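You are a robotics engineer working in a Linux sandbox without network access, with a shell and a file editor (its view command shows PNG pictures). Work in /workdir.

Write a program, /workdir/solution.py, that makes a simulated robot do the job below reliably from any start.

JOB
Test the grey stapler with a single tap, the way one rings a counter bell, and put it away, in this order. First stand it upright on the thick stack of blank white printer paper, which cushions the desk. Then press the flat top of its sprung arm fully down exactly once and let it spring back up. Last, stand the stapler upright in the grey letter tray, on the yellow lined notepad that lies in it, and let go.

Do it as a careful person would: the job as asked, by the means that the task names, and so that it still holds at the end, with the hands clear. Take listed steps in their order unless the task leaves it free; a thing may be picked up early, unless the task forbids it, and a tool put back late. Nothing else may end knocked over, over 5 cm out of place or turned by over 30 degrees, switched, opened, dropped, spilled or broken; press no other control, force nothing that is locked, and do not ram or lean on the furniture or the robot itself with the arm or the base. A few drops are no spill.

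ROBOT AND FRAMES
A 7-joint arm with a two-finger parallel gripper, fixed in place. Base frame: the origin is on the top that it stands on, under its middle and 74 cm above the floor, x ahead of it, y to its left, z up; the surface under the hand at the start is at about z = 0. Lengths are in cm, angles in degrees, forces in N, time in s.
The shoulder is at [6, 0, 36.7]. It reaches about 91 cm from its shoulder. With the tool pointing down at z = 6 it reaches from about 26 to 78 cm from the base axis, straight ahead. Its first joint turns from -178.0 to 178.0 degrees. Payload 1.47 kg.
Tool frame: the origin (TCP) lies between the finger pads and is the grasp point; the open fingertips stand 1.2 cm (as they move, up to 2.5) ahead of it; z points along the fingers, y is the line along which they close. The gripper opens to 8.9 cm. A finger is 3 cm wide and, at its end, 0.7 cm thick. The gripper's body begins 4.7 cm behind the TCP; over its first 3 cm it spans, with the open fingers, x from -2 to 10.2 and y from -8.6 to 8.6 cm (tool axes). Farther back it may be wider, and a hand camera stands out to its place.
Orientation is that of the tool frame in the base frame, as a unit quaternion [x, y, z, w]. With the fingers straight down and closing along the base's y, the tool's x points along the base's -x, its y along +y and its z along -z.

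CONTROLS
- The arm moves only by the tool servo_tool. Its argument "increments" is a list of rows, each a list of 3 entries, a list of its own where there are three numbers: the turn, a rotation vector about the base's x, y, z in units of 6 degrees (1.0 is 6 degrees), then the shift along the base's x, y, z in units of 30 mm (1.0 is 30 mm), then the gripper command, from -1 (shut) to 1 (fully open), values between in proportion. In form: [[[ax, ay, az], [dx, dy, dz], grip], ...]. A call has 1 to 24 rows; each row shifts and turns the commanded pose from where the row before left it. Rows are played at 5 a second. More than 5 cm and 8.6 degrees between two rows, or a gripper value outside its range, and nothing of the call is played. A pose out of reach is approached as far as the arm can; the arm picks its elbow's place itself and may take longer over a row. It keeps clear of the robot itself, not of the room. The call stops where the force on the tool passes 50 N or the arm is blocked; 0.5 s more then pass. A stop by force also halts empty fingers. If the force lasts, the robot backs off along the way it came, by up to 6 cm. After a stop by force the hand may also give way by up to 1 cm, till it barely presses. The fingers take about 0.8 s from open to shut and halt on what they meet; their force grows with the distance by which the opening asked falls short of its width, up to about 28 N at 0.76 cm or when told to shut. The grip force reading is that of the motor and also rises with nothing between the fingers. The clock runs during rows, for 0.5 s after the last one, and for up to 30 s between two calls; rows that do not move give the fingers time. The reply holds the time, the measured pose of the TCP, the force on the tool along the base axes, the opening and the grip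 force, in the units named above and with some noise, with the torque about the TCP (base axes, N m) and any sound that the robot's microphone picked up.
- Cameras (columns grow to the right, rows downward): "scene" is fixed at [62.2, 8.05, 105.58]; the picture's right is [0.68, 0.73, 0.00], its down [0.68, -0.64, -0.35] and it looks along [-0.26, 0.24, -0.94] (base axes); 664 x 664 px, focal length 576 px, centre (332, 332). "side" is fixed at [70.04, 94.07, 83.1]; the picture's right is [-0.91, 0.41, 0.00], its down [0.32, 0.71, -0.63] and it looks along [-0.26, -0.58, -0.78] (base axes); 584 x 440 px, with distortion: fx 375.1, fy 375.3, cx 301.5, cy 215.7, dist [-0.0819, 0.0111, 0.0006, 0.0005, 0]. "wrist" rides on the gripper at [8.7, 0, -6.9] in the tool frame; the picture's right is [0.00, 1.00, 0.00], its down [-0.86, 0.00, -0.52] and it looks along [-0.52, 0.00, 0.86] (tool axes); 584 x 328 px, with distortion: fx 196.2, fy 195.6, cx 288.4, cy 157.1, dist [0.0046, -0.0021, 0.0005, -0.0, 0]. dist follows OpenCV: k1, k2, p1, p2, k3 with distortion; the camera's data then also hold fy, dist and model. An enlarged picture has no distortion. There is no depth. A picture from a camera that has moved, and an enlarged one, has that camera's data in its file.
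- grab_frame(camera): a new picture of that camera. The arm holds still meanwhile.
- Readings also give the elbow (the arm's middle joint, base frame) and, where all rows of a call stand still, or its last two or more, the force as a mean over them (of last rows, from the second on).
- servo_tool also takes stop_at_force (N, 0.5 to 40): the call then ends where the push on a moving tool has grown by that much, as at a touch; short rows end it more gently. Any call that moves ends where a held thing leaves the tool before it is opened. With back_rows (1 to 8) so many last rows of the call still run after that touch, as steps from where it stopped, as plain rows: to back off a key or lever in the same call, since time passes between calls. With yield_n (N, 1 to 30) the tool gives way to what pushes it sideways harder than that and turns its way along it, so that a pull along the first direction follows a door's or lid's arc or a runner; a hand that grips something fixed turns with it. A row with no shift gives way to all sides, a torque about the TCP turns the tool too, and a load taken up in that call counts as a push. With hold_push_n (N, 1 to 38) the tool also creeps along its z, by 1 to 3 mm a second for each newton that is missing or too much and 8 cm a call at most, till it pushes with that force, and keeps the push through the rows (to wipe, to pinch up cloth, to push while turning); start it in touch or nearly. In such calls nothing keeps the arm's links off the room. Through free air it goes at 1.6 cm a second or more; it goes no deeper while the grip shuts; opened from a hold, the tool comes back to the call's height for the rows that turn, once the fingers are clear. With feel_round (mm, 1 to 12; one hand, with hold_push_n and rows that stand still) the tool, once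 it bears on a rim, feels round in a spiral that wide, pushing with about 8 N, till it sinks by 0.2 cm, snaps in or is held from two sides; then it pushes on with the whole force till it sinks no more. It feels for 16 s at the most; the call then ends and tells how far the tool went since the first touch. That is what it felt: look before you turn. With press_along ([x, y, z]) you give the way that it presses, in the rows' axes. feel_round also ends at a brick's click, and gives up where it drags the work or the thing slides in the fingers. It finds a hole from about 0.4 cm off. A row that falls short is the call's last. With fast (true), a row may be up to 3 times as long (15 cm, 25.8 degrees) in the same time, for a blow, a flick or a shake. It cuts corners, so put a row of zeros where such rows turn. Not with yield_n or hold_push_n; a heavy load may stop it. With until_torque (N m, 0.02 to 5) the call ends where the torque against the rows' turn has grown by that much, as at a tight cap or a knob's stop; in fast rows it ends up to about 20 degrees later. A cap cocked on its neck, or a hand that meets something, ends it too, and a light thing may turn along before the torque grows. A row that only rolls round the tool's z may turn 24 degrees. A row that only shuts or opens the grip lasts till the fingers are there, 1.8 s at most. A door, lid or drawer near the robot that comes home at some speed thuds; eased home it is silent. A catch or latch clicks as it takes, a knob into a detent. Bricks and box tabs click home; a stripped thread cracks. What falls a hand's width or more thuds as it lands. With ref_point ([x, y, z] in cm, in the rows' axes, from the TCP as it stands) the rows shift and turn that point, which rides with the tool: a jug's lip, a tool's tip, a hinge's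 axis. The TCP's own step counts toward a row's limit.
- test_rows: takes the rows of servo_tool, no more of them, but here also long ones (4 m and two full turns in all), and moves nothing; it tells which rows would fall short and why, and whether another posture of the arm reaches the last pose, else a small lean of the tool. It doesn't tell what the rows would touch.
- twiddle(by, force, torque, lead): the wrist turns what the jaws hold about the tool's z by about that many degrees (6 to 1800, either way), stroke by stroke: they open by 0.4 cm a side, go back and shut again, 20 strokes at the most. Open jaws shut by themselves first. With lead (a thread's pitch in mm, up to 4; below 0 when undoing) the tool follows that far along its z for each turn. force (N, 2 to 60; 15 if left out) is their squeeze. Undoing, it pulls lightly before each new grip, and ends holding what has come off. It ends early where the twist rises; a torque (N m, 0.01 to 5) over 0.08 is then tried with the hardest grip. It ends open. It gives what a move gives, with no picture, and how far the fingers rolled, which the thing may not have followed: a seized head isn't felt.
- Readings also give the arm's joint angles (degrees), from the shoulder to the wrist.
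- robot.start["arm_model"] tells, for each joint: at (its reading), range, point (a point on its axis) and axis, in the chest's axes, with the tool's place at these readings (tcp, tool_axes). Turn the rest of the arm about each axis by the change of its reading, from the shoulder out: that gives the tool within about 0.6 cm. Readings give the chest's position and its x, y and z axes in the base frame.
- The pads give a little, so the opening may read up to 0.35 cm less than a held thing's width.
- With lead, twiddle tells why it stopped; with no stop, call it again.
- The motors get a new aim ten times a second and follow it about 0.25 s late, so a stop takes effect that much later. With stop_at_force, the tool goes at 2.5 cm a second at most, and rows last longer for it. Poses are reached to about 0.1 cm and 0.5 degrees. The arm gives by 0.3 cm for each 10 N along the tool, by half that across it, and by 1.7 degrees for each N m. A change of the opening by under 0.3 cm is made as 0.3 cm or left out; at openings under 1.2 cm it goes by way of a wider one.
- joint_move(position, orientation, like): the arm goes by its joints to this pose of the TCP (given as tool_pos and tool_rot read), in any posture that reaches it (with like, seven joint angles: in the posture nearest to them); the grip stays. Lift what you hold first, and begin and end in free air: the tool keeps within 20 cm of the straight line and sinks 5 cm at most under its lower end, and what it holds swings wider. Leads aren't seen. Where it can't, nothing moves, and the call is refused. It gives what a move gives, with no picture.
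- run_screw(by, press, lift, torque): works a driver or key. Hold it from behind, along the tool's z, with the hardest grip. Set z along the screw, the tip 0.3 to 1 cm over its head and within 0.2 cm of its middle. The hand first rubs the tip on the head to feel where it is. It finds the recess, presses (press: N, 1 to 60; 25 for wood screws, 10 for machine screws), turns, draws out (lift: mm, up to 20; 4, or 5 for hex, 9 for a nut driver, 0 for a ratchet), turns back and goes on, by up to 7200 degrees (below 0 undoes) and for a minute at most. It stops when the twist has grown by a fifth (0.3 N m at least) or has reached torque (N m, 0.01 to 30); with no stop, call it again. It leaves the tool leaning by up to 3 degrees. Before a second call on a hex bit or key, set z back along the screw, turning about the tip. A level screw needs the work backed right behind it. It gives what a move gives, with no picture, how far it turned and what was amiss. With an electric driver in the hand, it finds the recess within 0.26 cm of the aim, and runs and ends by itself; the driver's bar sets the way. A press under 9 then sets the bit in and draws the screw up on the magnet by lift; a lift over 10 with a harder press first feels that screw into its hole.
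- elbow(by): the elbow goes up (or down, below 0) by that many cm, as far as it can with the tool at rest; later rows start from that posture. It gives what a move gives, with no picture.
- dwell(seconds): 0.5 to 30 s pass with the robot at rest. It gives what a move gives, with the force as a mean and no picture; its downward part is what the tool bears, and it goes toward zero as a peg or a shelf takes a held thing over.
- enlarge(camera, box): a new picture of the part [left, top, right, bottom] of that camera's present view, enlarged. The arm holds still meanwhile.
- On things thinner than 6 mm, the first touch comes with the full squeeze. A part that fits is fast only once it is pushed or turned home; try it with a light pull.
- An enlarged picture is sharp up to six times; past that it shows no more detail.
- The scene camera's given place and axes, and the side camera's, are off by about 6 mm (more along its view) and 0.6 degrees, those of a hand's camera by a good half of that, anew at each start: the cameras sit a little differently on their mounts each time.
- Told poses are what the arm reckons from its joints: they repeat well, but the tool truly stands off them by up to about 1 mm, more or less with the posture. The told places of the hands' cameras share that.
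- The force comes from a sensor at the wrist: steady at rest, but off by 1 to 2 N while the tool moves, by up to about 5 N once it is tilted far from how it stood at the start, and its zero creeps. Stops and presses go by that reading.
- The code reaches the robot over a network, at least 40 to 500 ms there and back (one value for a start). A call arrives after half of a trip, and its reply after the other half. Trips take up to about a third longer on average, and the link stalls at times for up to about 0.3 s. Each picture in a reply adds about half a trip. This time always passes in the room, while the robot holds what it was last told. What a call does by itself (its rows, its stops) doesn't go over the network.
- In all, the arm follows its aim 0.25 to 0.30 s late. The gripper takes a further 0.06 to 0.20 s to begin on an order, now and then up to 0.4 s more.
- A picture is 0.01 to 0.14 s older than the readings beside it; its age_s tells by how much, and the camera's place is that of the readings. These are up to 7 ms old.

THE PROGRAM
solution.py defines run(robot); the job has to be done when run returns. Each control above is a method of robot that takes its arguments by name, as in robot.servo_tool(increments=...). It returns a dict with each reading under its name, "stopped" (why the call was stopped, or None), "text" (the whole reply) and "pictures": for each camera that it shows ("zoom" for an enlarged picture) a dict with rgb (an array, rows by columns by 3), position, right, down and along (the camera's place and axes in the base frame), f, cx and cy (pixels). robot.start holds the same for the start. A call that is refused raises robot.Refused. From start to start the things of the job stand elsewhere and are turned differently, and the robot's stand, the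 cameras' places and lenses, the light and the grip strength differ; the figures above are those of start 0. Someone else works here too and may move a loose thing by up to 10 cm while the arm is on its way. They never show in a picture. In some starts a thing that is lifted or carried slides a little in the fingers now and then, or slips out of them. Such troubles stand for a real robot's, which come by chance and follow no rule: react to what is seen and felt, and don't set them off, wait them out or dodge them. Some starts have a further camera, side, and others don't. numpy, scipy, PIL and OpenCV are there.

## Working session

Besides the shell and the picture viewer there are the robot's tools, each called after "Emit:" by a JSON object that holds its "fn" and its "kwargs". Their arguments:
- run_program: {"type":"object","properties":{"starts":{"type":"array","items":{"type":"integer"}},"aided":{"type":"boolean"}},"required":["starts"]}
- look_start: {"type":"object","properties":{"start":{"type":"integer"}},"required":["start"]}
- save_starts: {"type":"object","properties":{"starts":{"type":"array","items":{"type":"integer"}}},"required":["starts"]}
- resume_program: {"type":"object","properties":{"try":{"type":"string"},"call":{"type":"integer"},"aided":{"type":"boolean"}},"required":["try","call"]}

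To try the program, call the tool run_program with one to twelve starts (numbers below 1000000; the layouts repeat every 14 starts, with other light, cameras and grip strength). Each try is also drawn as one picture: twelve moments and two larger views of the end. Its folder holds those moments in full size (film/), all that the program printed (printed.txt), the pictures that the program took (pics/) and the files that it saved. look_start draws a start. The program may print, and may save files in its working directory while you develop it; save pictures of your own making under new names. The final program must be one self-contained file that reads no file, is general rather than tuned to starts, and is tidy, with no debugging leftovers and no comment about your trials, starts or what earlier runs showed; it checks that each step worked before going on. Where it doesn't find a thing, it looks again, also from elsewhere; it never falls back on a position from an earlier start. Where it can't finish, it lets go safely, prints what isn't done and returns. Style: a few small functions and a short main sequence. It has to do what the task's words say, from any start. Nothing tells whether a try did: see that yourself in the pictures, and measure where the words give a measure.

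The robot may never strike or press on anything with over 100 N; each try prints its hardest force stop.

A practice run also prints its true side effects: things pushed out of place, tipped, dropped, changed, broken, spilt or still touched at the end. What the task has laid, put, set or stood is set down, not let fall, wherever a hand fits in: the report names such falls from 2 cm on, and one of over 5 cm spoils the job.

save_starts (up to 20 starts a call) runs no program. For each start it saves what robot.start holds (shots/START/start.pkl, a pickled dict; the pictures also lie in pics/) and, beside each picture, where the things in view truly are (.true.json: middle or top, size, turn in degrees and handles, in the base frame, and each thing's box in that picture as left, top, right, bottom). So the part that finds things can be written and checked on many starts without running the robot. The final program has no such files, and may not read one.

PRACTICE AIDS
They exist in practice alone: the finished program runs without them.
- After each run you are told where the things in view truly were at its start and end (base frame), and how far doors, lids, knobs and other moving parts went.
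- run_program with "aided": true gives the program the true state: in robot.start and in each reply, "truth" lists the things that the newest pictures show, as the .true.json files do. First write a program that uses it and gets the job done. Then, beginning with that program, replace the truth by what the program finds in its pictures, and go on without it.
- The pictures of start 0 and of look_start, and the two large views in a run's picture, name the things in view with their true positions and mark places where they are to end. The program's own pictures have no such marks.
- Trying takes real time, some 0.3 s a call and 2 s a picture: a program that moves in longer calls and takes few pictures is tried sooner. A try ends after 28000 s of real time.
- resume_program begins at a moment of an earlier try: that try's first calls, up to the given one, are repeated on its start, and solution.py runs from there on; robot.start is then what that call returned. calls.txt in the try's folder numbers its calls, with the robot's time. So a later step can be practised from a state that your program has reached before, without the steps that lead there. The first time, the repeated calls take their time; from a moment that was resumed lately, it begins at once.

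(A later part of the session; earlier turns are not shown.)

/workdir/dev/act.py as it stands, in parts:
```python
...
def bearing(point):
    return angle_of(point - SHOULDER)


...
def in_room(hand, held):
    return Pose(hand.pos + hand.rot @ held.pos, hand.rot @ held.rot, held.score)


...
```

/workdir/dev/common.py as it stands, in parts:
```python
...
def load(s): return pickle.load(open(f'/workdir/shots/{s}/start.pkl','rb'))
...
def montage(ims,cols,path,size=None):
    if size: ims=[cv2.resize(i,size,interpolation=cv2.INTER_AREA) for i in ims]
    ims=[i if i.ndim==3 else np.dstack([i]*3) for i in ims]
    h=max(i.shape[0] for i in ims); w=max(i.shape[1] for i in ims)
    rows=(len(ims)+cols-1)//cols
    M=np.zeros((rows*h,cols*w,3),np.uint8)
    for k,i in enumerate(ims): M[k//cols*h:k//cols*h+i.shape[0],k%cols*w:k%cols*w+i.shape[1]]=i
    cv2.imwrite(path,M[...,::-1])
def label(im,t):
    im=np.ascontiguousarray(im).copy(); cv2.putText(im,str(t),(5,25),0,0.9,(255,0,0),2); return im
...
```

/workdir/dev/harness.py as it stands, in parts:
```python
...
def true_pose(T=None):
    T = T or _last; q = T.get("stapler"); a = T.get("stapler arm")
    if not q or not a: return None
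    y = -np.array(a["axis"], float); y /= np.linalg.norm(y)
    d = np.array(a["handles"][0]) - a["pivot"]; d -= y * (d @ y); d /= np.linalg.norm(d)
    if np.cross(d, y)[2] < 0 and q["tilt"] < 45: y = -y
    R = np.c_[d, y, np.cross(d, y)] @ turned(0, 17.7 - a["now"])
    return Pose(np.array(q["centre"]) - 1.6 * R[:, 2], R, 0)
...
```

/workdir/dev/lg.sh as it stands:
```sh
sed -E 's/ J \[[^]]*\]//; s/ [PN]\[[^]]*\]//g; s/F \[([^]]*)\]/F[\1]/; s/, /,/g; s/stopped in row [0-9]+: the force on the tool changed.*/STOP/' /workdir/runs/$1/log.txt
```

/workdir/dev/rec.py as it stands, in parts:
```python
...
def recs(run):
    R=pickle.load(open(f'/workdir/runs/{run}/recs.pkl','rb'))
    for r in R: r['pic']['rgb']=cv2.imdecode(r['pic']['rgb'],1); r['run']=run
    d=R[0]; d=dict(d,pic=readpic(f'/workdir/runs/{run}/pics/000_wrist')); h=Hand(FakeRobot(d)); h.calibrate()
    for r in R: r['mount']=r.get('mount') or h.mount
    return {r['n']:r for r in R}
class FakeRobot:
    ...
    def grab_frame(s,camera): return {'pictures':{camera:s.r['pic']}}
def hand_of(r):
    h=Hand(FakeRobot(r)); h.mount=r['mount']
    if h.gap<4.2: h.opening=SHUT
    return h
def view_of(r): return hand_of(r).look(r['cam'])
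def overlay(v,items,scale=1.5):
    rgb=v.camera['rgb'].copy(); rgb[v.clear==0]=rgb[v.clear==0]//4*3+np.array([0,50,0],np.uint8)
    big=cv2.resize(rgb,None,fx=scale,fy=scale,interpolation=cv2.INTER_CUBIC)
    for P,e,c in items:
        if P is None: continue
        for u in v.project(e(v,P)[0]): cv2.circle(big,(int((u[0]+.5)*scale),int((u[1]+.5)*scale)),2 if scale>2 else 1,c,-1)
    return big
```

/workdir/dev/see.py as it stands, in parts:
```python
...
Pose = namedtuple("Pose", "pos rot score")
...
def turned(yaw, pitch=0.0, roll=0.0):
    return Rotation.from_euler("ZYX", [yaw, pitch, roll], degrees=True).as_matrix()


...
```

```bash
cd /workdir; sh dev/lg.sh 010_start3 | grep -v "guesses>look \|down_on>look wrist\|there>look\|deliver>look" | head -120 | tail -n +9| cut -c1-190; sh dev/lg.sh 010_start1 | grep -A14 "# tap"; head -1 runs/010_start1/log.txt
```

```text
  # spot paper stack <[50.1,37.8,1.2] [140,0,0] 0.80>
10 locate>look_down_on>move 13.0 [49.3,37.3,20.0] h41 l8 r-0 F[0.4,-0.1,0.2] g 8.88 S[29.3,32.0,1.6] y62 t0 arm -0.0  
  # spot paper stack <[50.2,37.9,1.2] [140,0,0] 0.86>
  # spot stapler <[34.9,-24.2,0.0] [-137,0,0] 0.31>
  # spot stapler <[29.2,32.3,0.0] [-117,0,0] 0.78>
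  # spot stapler <[29.4,32.1,0.0] [-119,0,0] 0.78>
15 pick_up>locate>look_down_on>move 20.4 [30.2,33.6,19.9] h54 l-0 r0 F[0.1,0.0,0.0] g 8.88 S[29.3,32.0,1.6] y62 t0 arm -0.0  
  # spot stapler <[29.4,32.0,0.0] [-119,0,0] 0.67>
17 pick_up>grip 22.6 [30.2,33.7,19.9] h54 l-0 r0 F[0.2,-0.2,-0.1] g 6.0 S[29.3,32.0,1.6] y62 t0 arm -0.0  
18 pick_up>move 24.2 [29.4,32.0,9.7] h61 l-0 r0 F[0.2,0.2,-0.1] g 6.0 S[29.3,32.0,1.6] y62 t0 arm -0.0  
  # still <[29.3,32.0,0.0] [-119,0,0] 0.67>
20 pick_up>move 29.2 [29.4,32.0,4.2] h61 l0 r-0 F[0.0,0.2,0.3] g 6.0 S[29.3,32.0,1.6] y62 t0 arm -0.0  
  # still <[29.3,32.0,0.0] [-119,0,0] 0.61>
22 pick_up>grip 31.1 [29.4,32.0,4.2] h61 l0 r-0 F[-0.8,0.9,1.2] g 3.53 S[29.4,32.0,1.6] y61 t0 arm -0.0  
23 pick_up>look wrist 
  # settle <[29.4,32.0,0.0] [-119,0,0] 0.56> <[0.0,0.0,4.2] [180,0,180] 0.56> true <[0.0,-0.0,4.2] [180,0,179] 0.00>
24 deliver>carry>move 32.7 [29.4,31.9,7.3] h61 l0 r0 F[0.1,0.0,-2.5] g 3.53 S[29.4,32.0,4.8] y61 t0 arm -0.0  
  # hold <[-0.0,0.0,4.3] [180,1,180] 0.57> <[-0.0,0.0,3.7] [180,7,180] 0.61> true <[0.1,-0.0,4.1] [180,0,180] 0.00>
26 deliver>carry>move 36.1 [50.1,38.0,7.4] h-14 l-0 r-0 F[-0.8,0.2,-2.4] g 3.53 S[50.2,37.9,4.8] y-14 t0 arm -0.0  
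  # hold <[0.0,0.0,4.3] [180,0,180] 0.56> <[0.0,0.0,4.3] [180,0,180] 0.57> true <[0.2,0.1,4.1] [180,0,180] 0.00>
  # spot paper stack <[49.9,38.0,1.2] [141,0,0] 0.76>
  # sheet <[50.0,38.1,1.2] [140,0,0] 0.76>
28 deliver>lower>move 37.8 [50.2,37.9,6.6] h-15 l-0 r-0 F[0.1,0.0,-2.4] g 3.53 S[50.3,37.8,4.0] y-15 t0 arm -0.0  
29 deliver>lower>move 40.2 [50.1,37.9,5.4] h-15 l0 r-0 F[0.1,0.1,-1.8] g 3.53 S[50.2,37.8,2.8] y-15 t0 arm -0.0 STOP
30 deliver>grip 41.6 [50.1,38.0,5.4] h-15 l-0 r-0 F[-0.2,0.1,0.1] g 5.95 S[50.2,37.8,2.8] y-15 t0 arm -0.0  
31 stands_on>locate>look_down_on>rise>move 43.4 [50.2,37.9,18.0] h-15 l0 r-0 F[0.3,0.0,0.0] g 5.95 S[50.2,37.8,2.8] y-15 t0 arm -0.0  
32 stands_on>locate>look_down_on>move 46.0 [49.3,37.4,20.0] h41 l8 r-0 F[0.3,0.3,-0.3] g 5.95 S[50.2,37.8,2.8] y-15 t0 arm -0.0  
  # spot stapler <[50.2,37.9,1.2] [165,0,0] 0.71>
34 stands_on>locate>look_down_on>move 47.8 [49.4,37.2,20.0] h41 l8 r-0 F[0.0,0.1,-0.1] g 5.95 S[50.2,37.8,2.8] y-15 t0 arm -0.0  
  # spot paper stack <[50.0,37.9,1.2] [140,0,0] 0.82>
36 tap>move 50.7 [46.3,39.0,14.4] h-15 l0 r0 F[-0.4,0.2,0.3] g 5.95 S[50.2,37.8,2.8] y-15 t0 arm -0.0  
37 tap>grip 52.2 [46.3,39.0,14.4] h-15 l-0 r0 F[-0.2,0.0,0.0] g 0.0 S[50.2,37.8,2.8] y-15 t0 arm -0.0  
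38 tap>move 53.4 [46.4,38.9,10.4] h-15 l0 r0 F[0.4,0.1,0.1] g 0.0 S[50.2,37.8,2.8] y-15 t0 arm -0.0  
  # still <[52.1,37.4,1.2] [164,0,0] 0.45>
40 stands_on>locate>look_down_on>rise>move 55.1 [46.4,38.8,18.0] h-15 l1 r0 F[0.3,0.0,0.2] g 0.0 S[50.2,37.8,2.8] y-15 t0 arm -0.0  
41 stands_on>locate>look_down_on>grip 56.9 [46.4,38.9,18.0] h-15 l0 r0 F[0.0,0.1,-0.1] g 6.0 S[50.2,37.8,2.8] y-15 t0 arm -0.0  
42 stands_on>locate>look_down_on>move 59.3 [49.3,37.3,20.0] h41 l8 r-0 F[0.4,-0.2,-0.2] g 6.0 S[50.2,37.8,2.8] y-15 t0 arm -0.0  
  # spot stapler <[50.2,38.0,1.2] [166,0,0] 0.72>
44 stands_on>locate>look_down_on>move 61.0 [49.3,37.2,20.0] h40 l8 r-0 F[0.2,0.0,0.1] g 6.0 S[50.2,37.8,2.8] y-15 t0 arm -0.0  
  # spot paper stack <[50.1,37.9,1.2] [141,0,0] 0.81>
46 tap>move 63.8 [46.4,38.9,14.4] h-14 l-0 r-0 F[0.1,0.2,0.0] g 6.0 S[50.2,37.8,2.8] y-15 t0 arm -0.0  
47 tap>grip 65.4 [46.4,38.9,14.4] h-14 l-0 r-0 F[0.1,0.0,0.0] g 0.0 S[50.2,37.8,2.8] y-15 t0 arm -0.0  
48 tap>move 66.6 [46.3,38.9,10.4] h-14 l-0 r0 F[0.1,0.0,-0.1] g 0.0 S[50.2,37.8,2.8] y-15 t0 arm -0.0  
  # still <[50.6,37.8,1.2] [166,0,0] 0.46>
50 tap 71.1 [47.0,38.8,12.6] h-14 l-0 r0 F[0.6,0.1,0.1] g 0.0 S[50.2,37.9,2.8] y-15 t0 arm -0.0  thud
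  # tap 2.26 time: 71.1
tool_pos: [46.99,38.76,12.64]
tool_rot: [0.992,-0.123,-0.001,-0.001]
contact_force: [0.6,0.1,0.1]
ft_torque: [-0.03,0.08,0.0]
finger_gap: 0.0
finger_force: 20.7
joint angles: [169.7,-64.4,-110.3,100.7,-66.4,67.1,95.1]
elbow: [33.6,-0.01,47.69]
joints allow a turn about the tool's z of: [80.0,-270.0]
a touch in row 12; it went on from row 14
chest position: [-0.0,-0.01,36.72]
chest axes: [[1.0,0.0,0.0],[0.0,1.0,0.0],[0.0,0.0,1.0]]
heard: thud
51 locate>look_down_on>rise>move 72.3 [46.9,38.7,18.0] h-14 l-0 r0 F[0.5,0.1,0.0] g 0.0 S[50.2,37.9,2.8] y-15 t0 arm -0.0  
52 locate>look_down_on>grip 73.9 [46.9,38.7,17.9] h-14 l-0 r0 F[0.3,0.0,-0.2] g 6.0 S[50.2,37.9,2.8] y-15 t0 arm -0.0  
53 locate>look_down_on>move 76.7 [59.7,48.6,20.2] h42 l30 r-0 F[0.5,0.6,0.0] g 6.0 S[50.2,37.9,2.8] y-15 t0 arm -0.0  
  # spot notepad <[65.7,54.3,1.2] [138,0,0] 0.63>
55 pick_up>locate>look_down_on>move 79.1 [49.3,37.2,19.9] h41 l9 r0 F[0.0,0.0,0.1] g 6.0 S[50.2,37.9,2.8] y-15 t0 arm -0.0  
  # spot stapler <[50.2,37.9,1.2] [165,0,0] 0.71>
57 pick_up>move 82.5 [49.4,38.2,11.0] h-15 l27 r0 F[0.2,0.3,-0.3] g 6.0 S[50.2,37.9,2.8] y-15 t0 arm -0.0  
  # still <[50.3,38.0,1.2] [165,0,0] 0.65>
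59 pick_up>move 87.5 [49.4,38.2,5.5] h-15 l27 r0 F[0.2,0.3,0.0] g 6.0 S[50.2,37.9,2.8] y-15 t0 arm -0.0  
  # still <[50.2,38.0,1.2] [166,0,0] 0.53>
61 pick_up>grip 89.4 [49.4,38.2,5.5] h-15 l27 r-0 F[0.3,0.2,0.4] g 3.53 S[50.2,37.8,2.8] y-15 t0 arm -0.0  
62 pick_up>look wrist 
  # settle <[50.2,37.8,1.2] [167,0,0] 0.51> <[-1.1,0.1,4.2] [178,27,179] 0.51> true <[-1.1,0.1,4.2] [179,27,180] 0.00>
63 deliver>carry>move 91.3 [49.3,38.2,12.9] h-15 l27 r-0 F[0.4,0.3,-2.4] g 3.53 S[50.2,37.8,10.2] y-15 t0 arm -0.0  
  # hold <[-1.2,0.1,4.3] [178,27,179] 0.50> <[-1.2,0.1,3.6] [178,35,179] 0.51> true <[-1.1,0.1,4.2] [179,27,180] 0.00>
65 deliver>carry>move 94.2 [59.0,47.6,12.8] h24 l27 r0 F[0.2,0.4,-2.0] g 3.53 S[59.9,47.9,10.2] y25 t1 arm -0.0  
  # hold <[-1.1,0.1,4.1] [178,27,179] 0.55> <[-1.1,0.1,3.8] [178,32,179] 0.56> true <[-1.1,0.1,4.2] [180,27,180] 0.00>
67 deliver>carry>move 95.6 [59.2,47.6,12.9] h24 l27 r0 F[0.1,0.4,-2.2] g 3.53 S[60.0,47.8,10.2] y25 t1 arm -0.0  
  # hold <[-1.1,0.1,4.1] [178,27,179] 0.56> <[-1.1,0.1,3.4] [178,37,179] 0.56> true <[-1.2,0.1,4.2] [180,27,180] 0.00>
69 deliver>carry>move 97.1 [59.3,47.6,12.9] h25 l27 r0 F[0.0,0.1,-2.1] g 3.53 S[60.1,47.9,10.2] y25 t1 arm -0.0  
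  # hold <[-1.1,0.1,4.2] [178,27,179] 0.56> <[-1.1,0.1,3.8] [178,33,179] 0.56> true <[-1.2,0.1,4.2] [179,27,179] 0.00>
71 deliver>carry>move 98.5 [59.5,47.6,12.8] h25 l27 r0 F[-0.1,0.1,-1.9] g 3.53 S[60.3,47.9,10.2] y25 t1 arm -0.0  
  # hold <[-1.1,0.1,4.1] [178,27,179] 0.55> <[-1.1,0.1,3.9] [178,33,179] 0.56> true <[-1.1,0.1,4.2] [179,27,179] 0.00>
73 deliver>carry>move 99.9 [59.6,47.6,12.9] h25 l27 r0 F[0.1,0.3,-2.1] g 3.53 S[60.4,47.9,10.2] y26 t1 arm -0.0  
  # hold <[-1.1,0.1,4.1] [178,27,179] 0.56> <[-1.1,0.1,3.9] [178,33,179] 0.56> true <[-1.1,0.1,4.2] [180,27,180] 0.00>
75 deliver>carry>move 101.3 [59.7,47.6,13.0] h26 l27 r1 F[0.5,0.2,-2.6] g 3.53 S[60.5,47.9,10.3] y26 t1 arm -0.0  
  # hold <[-1.1,0.1,4.2] [178,26,179] 0.56> <[-1.1,0.1,3.8] [178,34,179] 0.56> true <[-1.2,0.1,4.3] [180,27,-180] 0.00>
77 deliver>carry>move 102.7 [59.8,47.5,12.8] h26 l27 r1 F[0.5,0.7,-2.2] g 3.53 S[60.6,47.8,10.1] y26 t1 arm -0.0  
  # hold <[-1.1,0.1,4.1] [178,27,179] 0.56> <[-1.1,0.1,3.8] [178,34,179] 0.57> true <[-1.2,0.1,4.2] [180,27,-180] 0.00>
79 deliver>carry>move 104.1 [59.9,47.6,12.8] h26 l27 r1 F[0.4,0.5,-2.2] g 3.53 S[60.7,47.9,10.2] y26 t1 arm -0.0  
  # hold <[-1.1,0.1,4.2] [178,26,179] 0.56> <[-1.1,0.1,3.9] [178,33,179] 0.56> true <[-1.2,0.1,4.2] [180,27,-180] 0.00>
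81 deliver>carry>move 105.5 [60.0,47.5,12.9] h26 l27 r0 F[0.3,0.6,-2.1] g 3.53 S[60.8,47.8,10.2] y27 t1 arm -0.0  
  # hold <[-1.1,0.1,4.2] [178,27,179] 0.55> <[-1.2,0.1,4.0] [178,30,179] 0.56> true <[-1.2,0.1,4.2] [179,27,179] 0.00>
83 deliver>carry>move 106.9 [60.2,47.6,12.9] h26 l27 r0 F[0.4,0.3,-2.1] g 3.53 S[61.0,47.9,10.2] y27 t1 arm -0.0  
  # hold <[-1.1,0.1,4.1] [178,27,179] 0.56> <[-1.0,0.1,3.3] [178,40,179] 0.57> true <[-1.2,0.1,4.2] [179,27,179] 0.00>
85 deliver>carry>move 108.4 [60.3,47.5,12.8] h27 l27 r0 F[0.0,0.5,-2.2] g 3.53 S[61.1,47.8,10.1] y27 t1 arm -0.0  
  # hold <[-1.1,0.1,4.1] [178,27,179] 0.56> <[-1.1,0.1,3.8] [178,34,179] 0.57> true <[-1.2,0.1,4.2] [180,27,179] 0.00>
87 deliver>let_go>move 110.8 [60.4,47.4,10.9] h27 l27 r0 F[0.2,0.2,-2.1] g 3.53 S[61.2,47.7,8.2] y27 t1 arm -0.0  
88 deliver>let_go>move 112.1 [60.4,47.4,10.8] h27 l27 r0 F[0.3,0.7,-0.1] g 3.53 S[61.2,47.7,8.1] y27 t0 arm 0.3 STOP
89 deliver>let_go>grip 113.7 [60.4,47.4,10.8] h27 l27 r0 F[0.1,0.5,0.1] g 5.95 S[61.2,47.9,5.9] y27 t27 arm -0.0  
90 deliver>let_go>rise>move 115.1 [60.3,47.4,17.9] h27 l27 r0 F[0.1,0.2,0.3] g 5.95 S[61.2,47.9,5.9] y27 t27 arm -0.0  
91 stands_on>locate>look_down_on>move 116.4 [56.6,43.9,20.0] h41 l23 r0 F[0.3,0.4,0.2] g 5.95 S[61.2,47.9,5.9] y27 t27 arm -0.0  
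  # spot stapler <[61.2,48.1,1.2] [27,0,0] 0.69>
93 stands_on>locate>look_down_on>move 118.5 [59.6,48.7,20.0] h42 l29 r0 F[0.8,0.7,0.5] g 5.95 S[61.2,47.9,5.9] y27 t27 arm -0.0  
  # spot notepad <[65.9,54.3,1.2] [138,0,0] 0.64>
95 pick_up>locate>look_down_on>move 120.1 [56.7,44.1,19.9] h41 l23 r0 F[0.5,0.1,0.2] g 5.95 S[61.2,47.9,5.9] y27 t27 arm -0.0  
  # spot stapler <[61.2,48.0,1.2] [28,0,0] 0.71>
97 pick_up>move 122.9 [60.4,47.5,10.9] h27 l27 r0 F[0.2,0.2,0.2] g 5.95 S[61.2,47.9,5.9] y27 t27 arm -0.0  
  # still <[61.1,48.6,1.2] [18,0,0] 0.41>
99 pick_up>locate>look_down_on>rise>move 124.2 [60.4,47.5,10.9] h27 l27 r0 F[0.2,0.3,0.3] g 5.95 S[61.2,47.9,5.9] y27 t27 arm -0.0  
100 pick_up>locate>look_down_on>move 125.8 [56.6,44.1,20.0] h41 l24 r-0 F[0.1,0.5,0.0] g 5.95 S[61.2,47.9,5.9] y27 t27 arm -0.0  
  # spot stapler <[61.3,48.2,1.2] [-153,0,0] 0.69>
102 pick_up>move 128.4 [60.3,47.4,11.6] h28 l27 r0 F[0.1,0.2,0.1] g 5.95 S[61.2,47.9,5.9] y27 t27 arm -0.0  
  # tap 2.4299999999999997 time: 50.8
tool_pos: [46.25,36.61,12.47]
tool_rot: [0.917,0.398,-0.001,0.0]
contact_force: [-0.2,-0.2,-0.6]
ft_torque: [0.02,-0.03,0.0]
finger_gap: 0.0
finger_force: 20.7
joint angles: [69.1,34.8,-28.9,109.8,24.5,41.7,-21.0]
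elbow: [15.7,18.2,58.11]
joints allow a turn about the tool's z of: [220.0,-210.0]
a touch in row 11; it went on from row 14
chest position: [0.0,0.0,36.7]
chest axes: [[1.0,0.0,0.0],[0.0,1.0,0.0],[0.0,0.0,1.0]]
heard: thud
41 locate>look_down_on>rise>move 51.9 [46.2,36.6,17.9] h47 l-0 r-0 F[-0.6,-0.1,-0.6] g 0.0 S[44.1,34.1,2.8] y-134 t0 arm -0.0  
1 calibrate>look wrist 
```

View /workdir/runs/010_start3/film.png

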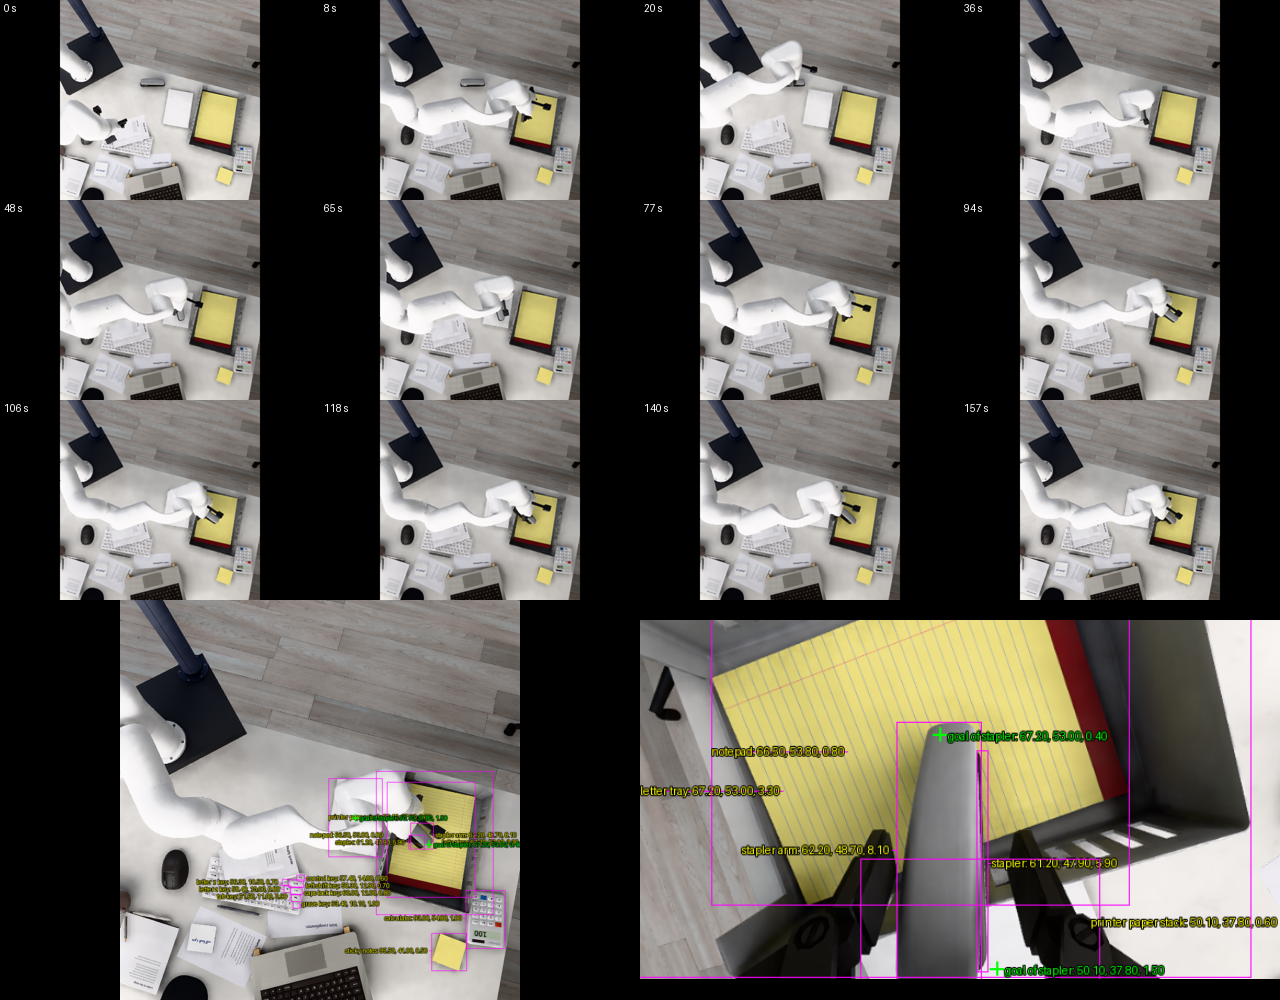

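```bash
cd /workdir; grep -o "^[0-9]* [a-z_>]* [0-9.]* \[[^]]*\] h[-0-9]* l[-0-9]*\|J \[[^]]*\]" runs/010_start3/log.txt | paste - - | awk '{$2="";print}' | head -36 | tr -d ','; cd dev; python3 - <<'E'
from common import *
for s in range(14):
    st=load(s); print(s,st['tool_pos'],st['joint angles'])
for j in st['arm_model']['joints'] if isinstance(st['arm_model'],dict) and 'joints' in st['arm_model'] else [st['arm_model']]: print(j)
E
```

```text
5  7.9 [59.3 49.0 20.2] h43 l30 J [175 -71 -107 86 -89 51 42]
10  13.0 [49.3 37.3 20.0] h41 l8 J [159 -62 -100 106 -70 68 41]
15  20.4 [30.2 33.6 19.9] h54 l-0 J [150 -58 -86 133 -64 71 45]
17  22.6 [30.2 33.7 19.9] h54 l-0 J [150 -58 -86 133 -64 71 45]
18  24.2 [29.4 32.0 9.7] h61 l-0 J [154 -63 -103 137 -79 62 44]
20  29.2 [29.4 32.0 4.2] h61 l0 J [159 -67 -112 135 -88 58 47]
22  31.1 [29.4 32.0 4.2] h61 l0 J [159 -67 -112 135 -88 58 47]
24  32.7 [29.4 31.9 7.3] h61 l0 J [156 -64 -107 137 -82 60 45]
26  36.1 [50.1 38.0 7.4] h-14 l-0 J [172 -70 -116 95 -70 64 92]
28  37.8 [50.2 37.9 6.6] h-15 l-0 J [173 -71 -116 94 -70 64 92]
29  40.2 [50.1 37.9 5.4] h-15 l0 J [173 -72 -118 94 -71 63 93]
30  41.6 [50.1 38.0 5.4] h-15 l-0 J [173 -72 -118 94 -71 63 93]
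31  43.4 [50.2 37.9 18.0] h-15 l0 J [169 -61 -107 95 -62 73 90]
32  46.0 [49.3 37.4 20.0] h41 l8 J [160 -62 -99 106 -71 68 40]
34  47.8 [49.4 37.2 20.0] h41 l8 J [159 -62 -99 106 -70 68 41]
36  50.7 [46.3 39.0 14.4] h-15 l0 J [169 -62 -109 102 -65 68 96]
37  52.2 [46.3 39.0 14.4] h-15 l-0 J [169 -62 -109 102 -65 68 96]
38  53.4 [46.4 38.9 10.4] h-15 l0 J [171 -65 -113 102 -68 65 97]
40  55.1 [46.4 38.8 18.0] h-15 l1 J [168 -59 -106 102 -62 71 95]
41  56.9 [46.4 38.9 18.0] h-15 l0 J [168 -59 -106 101 -62 71 95]
42  59.3 [49.3 37.3 20.0] h41 l8 J [159 -63 -99 106 -71 69 41]
44  61.0 [49.3 37.2 20.0] h40 l8 J [159 -63 -99 106 -71 69 41]
46  63.8 [46.4 38.9 14.4] h-14 l-0 J [169 -63 -108 101 -65 69 95]
47  65.4 [46.4 38.9 14.4] h-14 l-0 J [169 -63 -108 101 -65 69 95]
48  66.6 [46.3 38.9 10.4] h-14 l-0 J [170 -66 -112 102 -69 65 96]
50  71.1 [47.0 38.8 12.6] h-14 l-0 J [170 -64 -110 101 -66 67 95]
51  72.3 [46.9 38.7 18.0] h-14 l-0 J [168 -60 -106 100 -62 71 94]
52  73.9 [46.9 38.7 17.9] h-14 l-0 J [168 -60 -106 100 -62 71 93]
53  76.7 [59.7 48.6 20.2] h42 l30 J [175 -70 -108 86 -88 51 42]
55  79.1 [49.3 37.2 19.9] h41 l9 J [159 -62 -100 107 -70 67 40]
57  82.5 [49.4 38.2 11.0] h-15 l27 J [175 -61 -115 108 -94 70 117]
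59  87.5 [49.4 38.2 5.5] h-15 l27 J [176 -71 -115 106 -103 72 120]
61  89.4 [49.4 38.2 5.5] h-15 l27 J [175 -71 -115 106 -103 72 119]
63  91.3 [49.3 38.2 12.9] h-15 l27 J [172 -65 -108 109 -96 76 116]
65  94.2 [59.0 47.6 12.8] h24 l27 J [175 -95 -90 86 -118 75 60]
67  95.6 [59.2 47.6 12.9] h24 l27 J [175 -95 -90 86 -118 75 60]
0 [22.5, 40.48, 32.34] [62.3, -5.7, 5.4, 123.8, 0.5, 62.0, -112.8]
1 [33.1, 26.59, 28.73] [38.3, -14.7, 5.9, 139.0, 1.7, 55.6, -137.0]
2 [47.08, 3.23, 31.23] [-87.6, 49.1, 109.3, 126.6, -46.7, 79.0, -138.1]
3 [46.13, 3.53, 26.19] [86.4, -35.4, -74.8, 134.5, -39.2, 62.3, -144.6]
4 [39.27, 23.73, 25.13] [34.7, -5.9, 0.9, 136.8, -0.1, 48.9, -144.6]
5 [36.41, 14.46, 33.74] [62.9, -31.9, -32.1, 139.9, -17.5, 68.8, -138.7]
6 [39.72, 25.44, 26.38] [31.7, -4.3, 5.2, 132.8, 0.6, 51.6, -143.3]
7 [32.97, -16.15, 29.15] [-54.6, -31.1, 22.0, 149.6, 12.9, 60.1, 138.0]
8 [47.96, 6.61, 31.22] [100.8, -51.0, -72.9, 123.8, -48.8, 80.7, -132.8]
9 [46.59, 1.13, 32.21] [87.4, -47.9, -68.5, 126.8, -44.7, 79.5, -141.9]
10 [39.52, 14.72, 34.37] [72.4, -28.7, -42.0, 133.9, -20.2, 69.5, -138.5]
11 [19.57, 41.71, 34.37] [65.5, -6.6, 6.2, 121.4, 0.8, 65.1, -108.6]
12 [8.93, 36.45, 32.88] [78.5, -20.2, 6.2, 136.8, 2.5, 63.3, -96.6]
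13 [22.44, 44.25, 29.09] [64.2, 2.6, 5.5, 120.0, -0.3, 57.3, -110.3]
{'at': [64.2, 2.64, 5.48, 120.04, -0.35, 57.29, -110.26], 'range': [[-175.0, 175.0], [-116.0, 118.0], [-175.0, 175.0], [-3.0, 181.0], [-175.0, 175.0], [-95.0, 178.0], [-175.0, 175.0]], 'point': [[6.0, 0.0, 0.0], [6.0, 0.0, 0.0], [6.59, 1.22, 29.27], [8.41, 6.13, 29.03], [19.82, 37.11, 17.07], [19.82, 37.11, 17.07], [22.45, 44.25, 7.37]], 'axis': [[0.0, 0.0, 1.0], [-0.9004, 0.4352, 0.0], [0.0201, 0.0415, 0.9989], [-0.9378, 0.3473, 0.0044], [0.2901, 0.7902, -0.5398], [-0.9389, 0.3442, -0.0007], [0.0009, 0.0004, -1.0]], 'slides': [False, False, False, False, False, False, False], 'tcp': [22.46, 44.26, -7.61], 'tool_axes': [[-1.0, -0.0022, -0.0009], [-0.0022, 1.0, 0.0004], [0.0009, 0.0004, -1.0]]}
```

```bash
cd /workdir/dev; python3 - <<'E'
from rec import *
def fk(m,q):
    R=np.eye(3);t=np.zeros(3);pts=[]
    for a,p,ax,v in zip(m['at'],m['point'],m['axis'],q):
        pts.append(R@np.array(p)+t)
        Q=Rotation.from_rotvec(np.array(ax)*(v-a),degrees=True).as_matrix()
        t=t+R@(np.array(p)-Q@p);R=R@Q
    return R@m['tcp']+t+[0,0,36.7],R@np.array(m['tool_axes']).T,np.array(pts)+[0,0,36.7]
from scipy.optimize import least_squares
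for s in (2,3,5,7,8,9,10):
    st=load(s);m=st['arm_model'];q0=np.array(st['joint angles']);p0,R0,_=fk(m,q0)
    def res(q):
        p,R,_=fk(m,q);return np.r_[p-p0,Rotation.from_matrix(R@R0.T).as_rotvec(degrees=True),q[2]]
    q1=least_squares(res,[bearing(p0),5,0,125,0,55,q0[6]]).x
    P=np.array([fk(m,q0+(q1-q0)*u)[0] for u in np.linspace(0,1,21)])
    print(s,np.round(q0),np.round(q1),'dev',np.round((P-p0).min(0),1),np.round((P-p0).max(0),1))
E
cat > ../solution.py <<'E'
import numpy as np
def run(robot):
    r=robot.start
    def show(t,r): print(t,r['time'],r['tool_pos'],np.round(r['joint angles']).tolist(),r['elbow'],r['stopped'])
    show('start',r)
    r=robot.elbow(by=30); show('elbow',r)
    p=r['tool_pos']; b=float(np.degrees(np.arctan2(p[1],p[0]-6))); j=r['joint angles']
    r=robot.joint_move(position=p,orientation=r['tool_rot'],like=[b,10,0,j[3],0,50,j[6]]); show('joint',r); print(r['text'][-300:])
    g=robot.grab_frame(camera='wrist'); print(list(g))
E
```

```text
2 [ -88.   49.  109.  127.  -47.   79. -138.] [   4.  -10.   -0.  130.   -0.   60. -175.] dev [ -6.5  -0.8 -13.9] [0. 3. 0.]
3 [  86.  -35.  -75.  134.  -39.   62. -145.] [   5.   -8.   -0.  137.   -0.   51. -175.] dev [-0. -1.  0.] [0.4 0.  6.5]
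5 [  63.  -32.  -32.  140.  -18.   69. -139.] [  25.  -27.   -0.  141.    0.   66. -155.] dev [-0.1 -0.1 -0. ] [0.  0.  0.8]
7 [-55. -31.  22. 150.  13.  60. 138.] [-31. -29.   0. 150.  -0.  59. 149.] dev [-0. -0.  0.] [0.  0.  0.3]
8 [ 101.  -51.  -73.  124.  -49.   81. -133.] [   9.   -8.   -0.  128.    0.   60. -171.] dev [-1.6 -2.3  0. ] [ 0.   0.  10.8]
9 [  87.  -48.  -68.  127.  -45.   80. -142.] [   2.  -12.   -0.  130.   -0.   61. -178.] dev [-1.5 -1.5 -0. ] [0.  0.  8.3]
10 [  72.  -29.  -42.  134.  -20.   70. -138.] [  24.  -21.   -0.  135.   -0.   66. -156.] dev [-0.1 -0.2  0. ] [0.  0.  1.5]
```

Emit:
{"fn": "run_program", "kwargs": {"starts": [2,3], "aided": true}}

```text
start 2: the program ran to its end; ended at 6 s after 3 calls; force stops 0; side effects: none; picture: runs/011_start2/film.png
truly, at the start (base frame, cm): stapler middle [43.5, 43.0, 1.6], turned -27.0 degrees; printer paper stack middle [36.9, 22.1, 0.6], turned -35.0 degrees; stapler arm middle [43.7, 42.9, 4.1], turned to -0.0 degrees (shut 0.0, open 9.0); letter tray top [63.6, 49.5, 0.4], turned -135.0 degrees; note sheet middle [43.9, 1.2, 0.9], its own corners [[35.1, -5.2, 0.3], [48.0, -8.9, 1.2], [52.7, 7.6, 1.2], [39.8, 11.3, 0.1]], 100% lying open; booklet middle [44.2, 2.8, 0.7], its own corners [[35.0, -5.8, 0.3], [35.7, -6.1, 0.5], [40.5, 14.4, 0.0], [39.8, 14.6, 0.0]], 52% lying open; letter f key middle [51.2, 2.1, 0.8], slid to -0.0 (shut 0.0, open 0.1); letter t key middle [51.7, -0.2, 0.9], slid to -0.0 (shut 0.0, open 0.1); letter d key middle [52.4, 3.5, 0.8], slid to -0.0 (shut 0.0, open 0.1); letter y key middle [50.5, -1.7, 0.9], slid to -0.0 (shut 0.0, open 0.1); letter r key middle [52.9, 1.2, 0.9], slid to -0.0 (shut 0.0, open 0.1); letter e key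 middle [54.2, 2.7, 0.9], slid to -0.0 (shut 0.0, open 0.1); letter s key middle [53.6, 5.0, 0.8], slid to -0.0 (shut 0.0, open 0.1); number six key middle [52.6, -2.2, 1.0], slid to -0.0 (shut 0.0, open 0.1); number five key middle [53.8, -0.7, 1.0], slid to -0.0 (shut 0.0, open 0.1); letter z key middle [52.8, 6.9, 0.7], slid to -0.0 (shut 0.0, open 0.1)
truly, at the end (base frame, cm): stapler middle [43.5, 43.0, 1.6], turned -27.0 degrees; printer paper stack middle [36.9, 22.1, 0.6], turned -35.0 degrees; stapler arm middle [43.7, 42.9, 4.1], turned to -0.0 degrees (shut 0.0, open 9.0); letter tray top [63.6, 49.5, 0.4], turned -135.0 degrees; note sheet middle [43.9, 1.2, 0.9], its own corners [[35.1, -5.2, 0.3], [48.0, -8.9, 1.2], [52.7, 7.6, 1.2], [39.8, 11.3, 0.1]], 100% lying open; booklet middle [44.2, 2.8, 0.7], its own corners [[35.0, -5.8, 0.3], [35.7, -6.1, 0.5], [40.5, 14.4, 0.0], [39.8, 14.6, 0.0]], 52% lying open; letter f key middle [51.2, 2.1, 0.8], slid to -0.0 (shut 0.0, open 0.1); letter t key middle [51.7, -0.2, 0.9], slid to -0.0 (shut 0.0, open 0.1); letter d key middle [52.4, 3.5, 0.8], slid to -0.0 (shut 0.0, open 0.1); letter y key middle [50.5, -1.7, 0.9], slid to -0.0 (shut 0.0, open 0.1); letter r key middle [52.9, 1.2, 0.9], slid to -0.0 (shut 0.0, open 0.1); letter e key middle [54.2, 2.7, 0.9], slid to -0.0 (shut 0.0, open 0.1); letter s key middle [53.6, 5.0, 0.8], slid to -0.0 (shut 0.0, open 0.1); number six key middle [52.6, -2.2, 1.0], slid to -0.0 (shut 0.0, open 0.1); number five key middle [53.8, -0.7, 1.0], slid to -0.0 (shut 0.0, open 0.1); letter z key middle [52.8, 6.9, 0.7], slid to -0.0 (shut 0.0, open 0.1)
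truly, parts that move: stapler arm turns from 0 (shut) to 9 (open) degrees: -0 at the start, -0 to -0 on the way, -0 at the end; letter f key slides from 0 (shut) to 1 (open) mm: -0 at the start, -0 to -0 on the way, -0 at the end; letter t key slides from 0 (shut) to 1 (open) mm: -0 at the start, -0 to -0 on the way, -0 at the end; letter d key slides from 0 (shut) to 1 (open) mm: -0 at the start, -0 to -0 on the way, -0 at the end; letter y key slides from 0 (shut) to 1 (open) mm: -0 at the start, -0 to -0 on the way, -0 at the end; letter r key slides from 0 (shut) to 1 (open) mm: -0 at the start, -0 to -0 on the way, -0 at the end; letter e key slides from 0 (shut) to 1 (open) mm: -0 at the start, -0 to -0 on the way, -0 at the end; letter s key slides from 0 (shut) to 1 (open) mm: -0 at the start, -0 to -0 on the way, -0 at the end
start 0.0 [47.08, 3.23, 31.23] [-88.0, 49.0, 109.0, 127.0, -47.0, 79.0, -138.0] [11.82, -20.81, 57.19] None
elbow 1.5 [47.09, 3.22, 31.22] [-121.0, 16.0, 129.0, 130.0, -14.0, 61.0, -164.0] [6.89, -6.3, 65.82] None
joint 5.6 [47.1, 3.27, 31.27] [21.0, -10.0, -15.0, 130.0, -3.0, 60.0, -173.0] [6.3, -1.39, 66.41] None
0.0, -0.001]
contact_force: [0.0, -0.3, 0.1]
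ft_torque: [0.05, -0.01, -0.01]
finger_gap: 8.88
finger_force: 0.1
joint angles: [20.7, -10.2, -15.4, 130.0, -3.1, 60.0, -172.8]
elbow: [6.3, -1.39, 66.41]
chest position: [0.0, -0.02, 36.68]
chest axes: [[1.0, 0.0, 0.0], [0.0, 1.0, 0.0], [0.0, 0.0, 1.0]]
['stopped', 'text', 'taken', 'truth', 'pictures']

start 3: the program ran to its end; ended at 4 s after 3 calls; force stops 0; side effects: none; picture: runs/011_start3/film.png
truly, at the start (base frame, cm): stapler middle [29.3, 32.0, 1.6], turned 62.0 degrees; printer paper stack middle [50.1, 37.8, 0.6], turned -130.0 degrees; stapler arm middle [29.4, 32.2, 4.1], turned to -0.0 degrees (shut 0.0, open 9.0); letter tray top [67.2, 53.0, 0.4], turned -135.0 degrees; note sheet middle [47.4, 4.7, 0.9], its own corners [[38.6, -1.7, 0.3], [51.5, -5.4, 1.2], [56.3, 11.1, 1.2], [43.3, 14.8, 0.1]], 100% lying open; booklet middle [47.8, 6.3, 0.7], its own corners [[38.5, -2.3, 0.3], [39.3, -2.5, 0.5], [44.0, 17.9, 0.1], [43.3, 18.1, 0.0]], 52% lying open; letter y key middle [54.0, 1.9, 0.9], slid to -0.0 (shut 0.0, open 0.1); down arrow key middle [42.7, -2.9, 0.6], slid to -0.0 (shut 0.0, open 0.1); quote key middle [46.2, -4.6, 0.8], slid to -0.0 (shut 0.0, open 0.1); up arrow key middle [44.1, -4.1, 0.7], slid to -0.0 (shut 0.0, open 0.1); number nine key middle [52.5, -3.0, 1.0], slid to -0.0 (shut 0.0, open 0.1); number eight key middle [53.7, -1.6, 1.0], slid to -0.0 (shut 0.0, open 0.1); keyboard middle [52.7, 2.3, 0.5], turned -130.0 degrees; left bracket key middle [48.0, -5.4, 0.9], slid to -0.0 (shut 0.0, open 0.1); letter f key middle [54.7, 5.6, 0.8], slid to -0.0 (shut 0.0, open 0.1); letter t key middle [55.3, 3.3, 0.9], slid to -0.0 (shut 0.0, open 0.1)
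truly, at the end (base frame, cm): stapler middle [29.3, 32.0, 1.6], turned 62.0 degrees; printer paper stack middle [50.1, 37.8, 0.6], turned -130.0 degrees; stapler arm middle [29.4, 32.2, 4.1], turned to -0.0 degrees (shut 0.0, open 9.0); letter tray top [67.2, 53.0, 0.4], turned -135.0 degrees; note sheet middle [47.4, 4.7, 0.9], its own corners [[38.6, -1.7, 0.3], [51.5, -5.4, 1.2], [56.3, 11.1, 1.2], [43.3, 14.8, 0.1]], 100% lying open; booklet middle [47.8, 6.3, 0.7], its own corners [[38.5, -2.3, 0.3], [39.3, -2.5, 0.5], [44.0, 17.9, 0.1], [43.3, 18.1, 0.0]], 52% lying open; letter y key middle [54.0, 1.9, 0.9], slid to -0.0 (shut 0.0, open 0.1); down arrow key middle [42.7, -2.9, 0.6], slid to -0.0 (shut 0.0, open 0.1); quote key middle [46.2, -4.6, 0.8], slid to -0.0 (shut 0.0, open 0.1); up arrow key middle [44.1, -4.1, 0.7], slid to -0.0 (shut 0.0, open 0.1); number eight key middle [53.7, -1.6, 1.0], slid to -0.0 (shut 0.0, open 0.1); number nine key middle [52.5, -3.0, 1.0], slid to -0.0 (shut 0.0, open 0.1); keyboard middle [52.7, 2.3, 0.5], turned -130.0 degrees; letter f key middle [54.7, 5.6, 0.8], slid to -0.0 (shut 0.0, open 0.1); letter t key middle [55.3, 3.3, 0.9], slid to -0.0 (shut 0.0, open 0.1); left bracket key middle [48.0, -5.4, 0.9], slid to -0.0 (shut 0.0, open 0.1)
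truly, parts that move: stapler arm turns from 0 (shut) to 9 (open) degrees: -0 at the start, -0 to -0 on the way, -0 at the end; letter y key slides from 0 (shut) to 1 (open) mm: -0 at the start, -0 to -0 on the way, -0 at the end; down arrow key slides from 0 (shut) to 1 (open) mm: -0 at the start, -0 to -0 on the way, -0 at the end; quote key slides from 0 (shut) to 1 (open) mm: -0 at the start, -0 to -0 on the way, -0 at the end; up arrow key slides from 0 (shut) to 1 (open) mm: -0 at the start, -0 to -0 on the way, -0 at the end; number nine key slides from 0 (shut) to 1 (open) mm: -0 at the start, -0 to -0 on the way, -0 at the end; number eight key slides from 0 (shut) to 1 (open) mm: -0 at the start, -0 to -0 on the way, -0 at the end; left bracket key slides from 0 (shut) to 1 (open) mm: -0 at the start, -0 to -0 on the way, -0 at the end
start 0.0 [46.13, 3.53, 26.19] [86.0, -35.0, -75.0, 134.0, -39.0, 62.0, -145.0] [10.09, -16.1, 61.39] None
elbow 1.5 [46.12, 3.52, 26.2] [60.0, -13.0, -54.0, 137.0, -14.0, 52.0, -164.0] [7.8, -5.38, 65.91] None
joint 3.4 [46.16, 3.57, 26.2] [15.0, -8.0, -9.0, 137.0, -2.0, 50.0, -174.0] [7.19, -0.61, 66.4] None
0.001, 0.003]
contact_force: [-0.2, 0.1, -0.2]
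ft_torque: [-0.02, -0.04, 0.0]
finger_gap: 8.88
finger_force: 0.2
joint angles: [14.6, -8.1, -9.4, 137.1, -1.9, 50.5, -173.7]
elbow: [7.19, -0.61, 66.4]
chest position: [-0.0, -0.01, 36.72]
chest axes: [[1.0, 0.0, 0.0], [0.0, 1.0, 0.0], [0.0, 0.0, 1.0]]
['stopped', 'text', 'taken', 'truth', 'pictures']
```

```bash
cd /workdir/dev; cat > t6.py <<'E'
from rec import *
ims=[]
R=recs('010_start3')
for n,alt in ((25,(0,3.7,7)),(64,(-1.2,3.6,35)),(84,(-1,3.3,40))):
    r=R[n]; v=view_of(r); t=true_pose(r['truth']); h=hand_of(r)
    f=in_room(h,Pose(np.array([alt[0],0.05,alt[1]]),turned(179,alt[2],180),0))
    ims.append(label(overlay(v,[(t,stapler_edges,(0,0,255)),(f,stapler_edges,(255,0,0))],3)[:,600:1140],n))
for run in ('010_start1','010_start4'):
    R=recs(run); ns=[n for n in R if R[n]['who']=='deliver>look']
    for n in (ns[-2:] if run[-1]=='1' else ns[-1:]):
        r=R[n]; v=view_of(r); t=true_pose(r['truth'])
        ims.append(label(overlay(v,[(t,stapler_edges,(0,0,255))],3)[:,600:1140],n))
montage(ims,3,'/tmp/m.png')
E
python3 t6.py; sh lg.sh 010_start1 | grep "# hold\|# sheet\|# still\|STOP" | cut -c1-170;  sh lg.sh 010_start4 | grep "# hold\|# sheet\|# still\|STOP"| cut -c1-170
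```

```text
  # still <[24.6,29.5,0.0] [127,0,0] 0.69>
  # still <[24.6,29.5,0.0] [127,0,0] 0.59>
  # hold <[-0.1,-0.1,4.2] [0,0,-180] 0.64> <[-0.1,-0.1,4.2] [0,0,-180] 0.63> true <[0.1,0.1,4.1] [0,0,179] 0.00>
  # hold <[0.1,-0.1,4.4] [0,0,-180] 0.64> <[0.1,-0.1,4.6] [0,0,-180] 0.68> true <[0.3,0.2,4.4] [0,3,179] 0.00>
  # sheet <[43.6,33.9,1.2] [46,0,0] 0.53>
29 deliver>lower>move 37.2 [43.9,34.0,5.8] h46 l-0 r0 F[-0.4,-0.4,-2.4] g 3.51 S[44.1,34.1,3.1] y-134 t2 arm -0.0 STOP
  # still <[44.0,34.1,1.2] [47,0,0] 0.60>
  # still <[43.9,34.1,1.2] [47,0,0] 0.71>
  # still <[44.0,34.1,1.2] [46,0,0] 0.62>
  # hold <[-0.4,-0.1,4.3] [0,-14,-180] 0.64> <[-0.5,-0.1,4.4] [0,-15,-180] 0.64> true <[-0.3,0.0,4.2] [0,-14,-179] 0.00>
  # hold <[-0.5,-0.1,4.3] [0,-14,-180] 0.61> <[-0.4,-0.1,4.3] [0,-13,-180] 0.61> true <[-0.4,0.1,4.2] [0,-14,-180] 0.00>
  # sheet <[58.3,54.8,1.2] [138,0,0] 0.56>
58 deliver>lower>move 77.0 [58.4,53.7,5.4] h49 l15 r0 F[-0.2,0.0,-2.4] g 3.51 S[58.9,54.2,2.9] y-131 t1 arm -0.0 STOP
  # still <[32.3,20.2,0.0] [83,0,0] 0.68>
  # still <[32.4,20.2,0.0] [83,0,0] 0.50>
  # hold <[-0.3,-0.3,4.3] [3,-1,-180] 0.47> <[-1.3,-0.3,3.2] [3,-12,180] 0.54> true <[-0.0,0.0,4.2] [0,0,180] 0.00>
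  # hold <[-0.2,-0.3,4.1] [3,-1,-180] 0.33> <[-0.4,-0.3,6.1] [3,0,-180] 0.63> true <[-0.2,-0.0,6.2] [0,0,180] 0.00>
  # sheet <[49.3,40.2,1.2] [137,0,0] 0.77>
29 deliver>lower>move 37.0 [49.5,39.6,7.4] h-18 l0 r0 F[0.1,0.2,-1.6] g 3.56 S[49.3,39.7,2.8] y162 t0 arm -0.0 STOP
  # still <[49.2,39.8,1.2] [-20,0,0] 0.60>
  # still <[49.1,39.7,1.2] [-18,0,0] 0.69>
  # still <[49.0,39.7,1.2] [-18,0,0] 0.59>
  # hold <[-1.1,-0.1,4.0] [2,-28,179] 0.57> <[-1.1,-0.1,4.2] [2,-27,179] 0.58> true <[-0.9,-0.1,4.1] [1,-27,180] 0.00>
  # hold <[-1.1,-0.1,4.0] [2,-27,179] 0.52> <[-1.3,-0.1,3.5] [2,-35,179] 0.51> true <[-0.9,-0.1,4.2] [0,-28,180] 0.00>
  # sheet <[65.9,54.3,1.2] [138,0,0] 0.51>
58 deliver>lower>move 80.7 [64.8,53.0,5.4] h48 l27 r-0 F[0.7,0.1,-1.8] g 3.53 S[65.4,53.9,2.8] y-133 t0 arm -0.0 STOP
```

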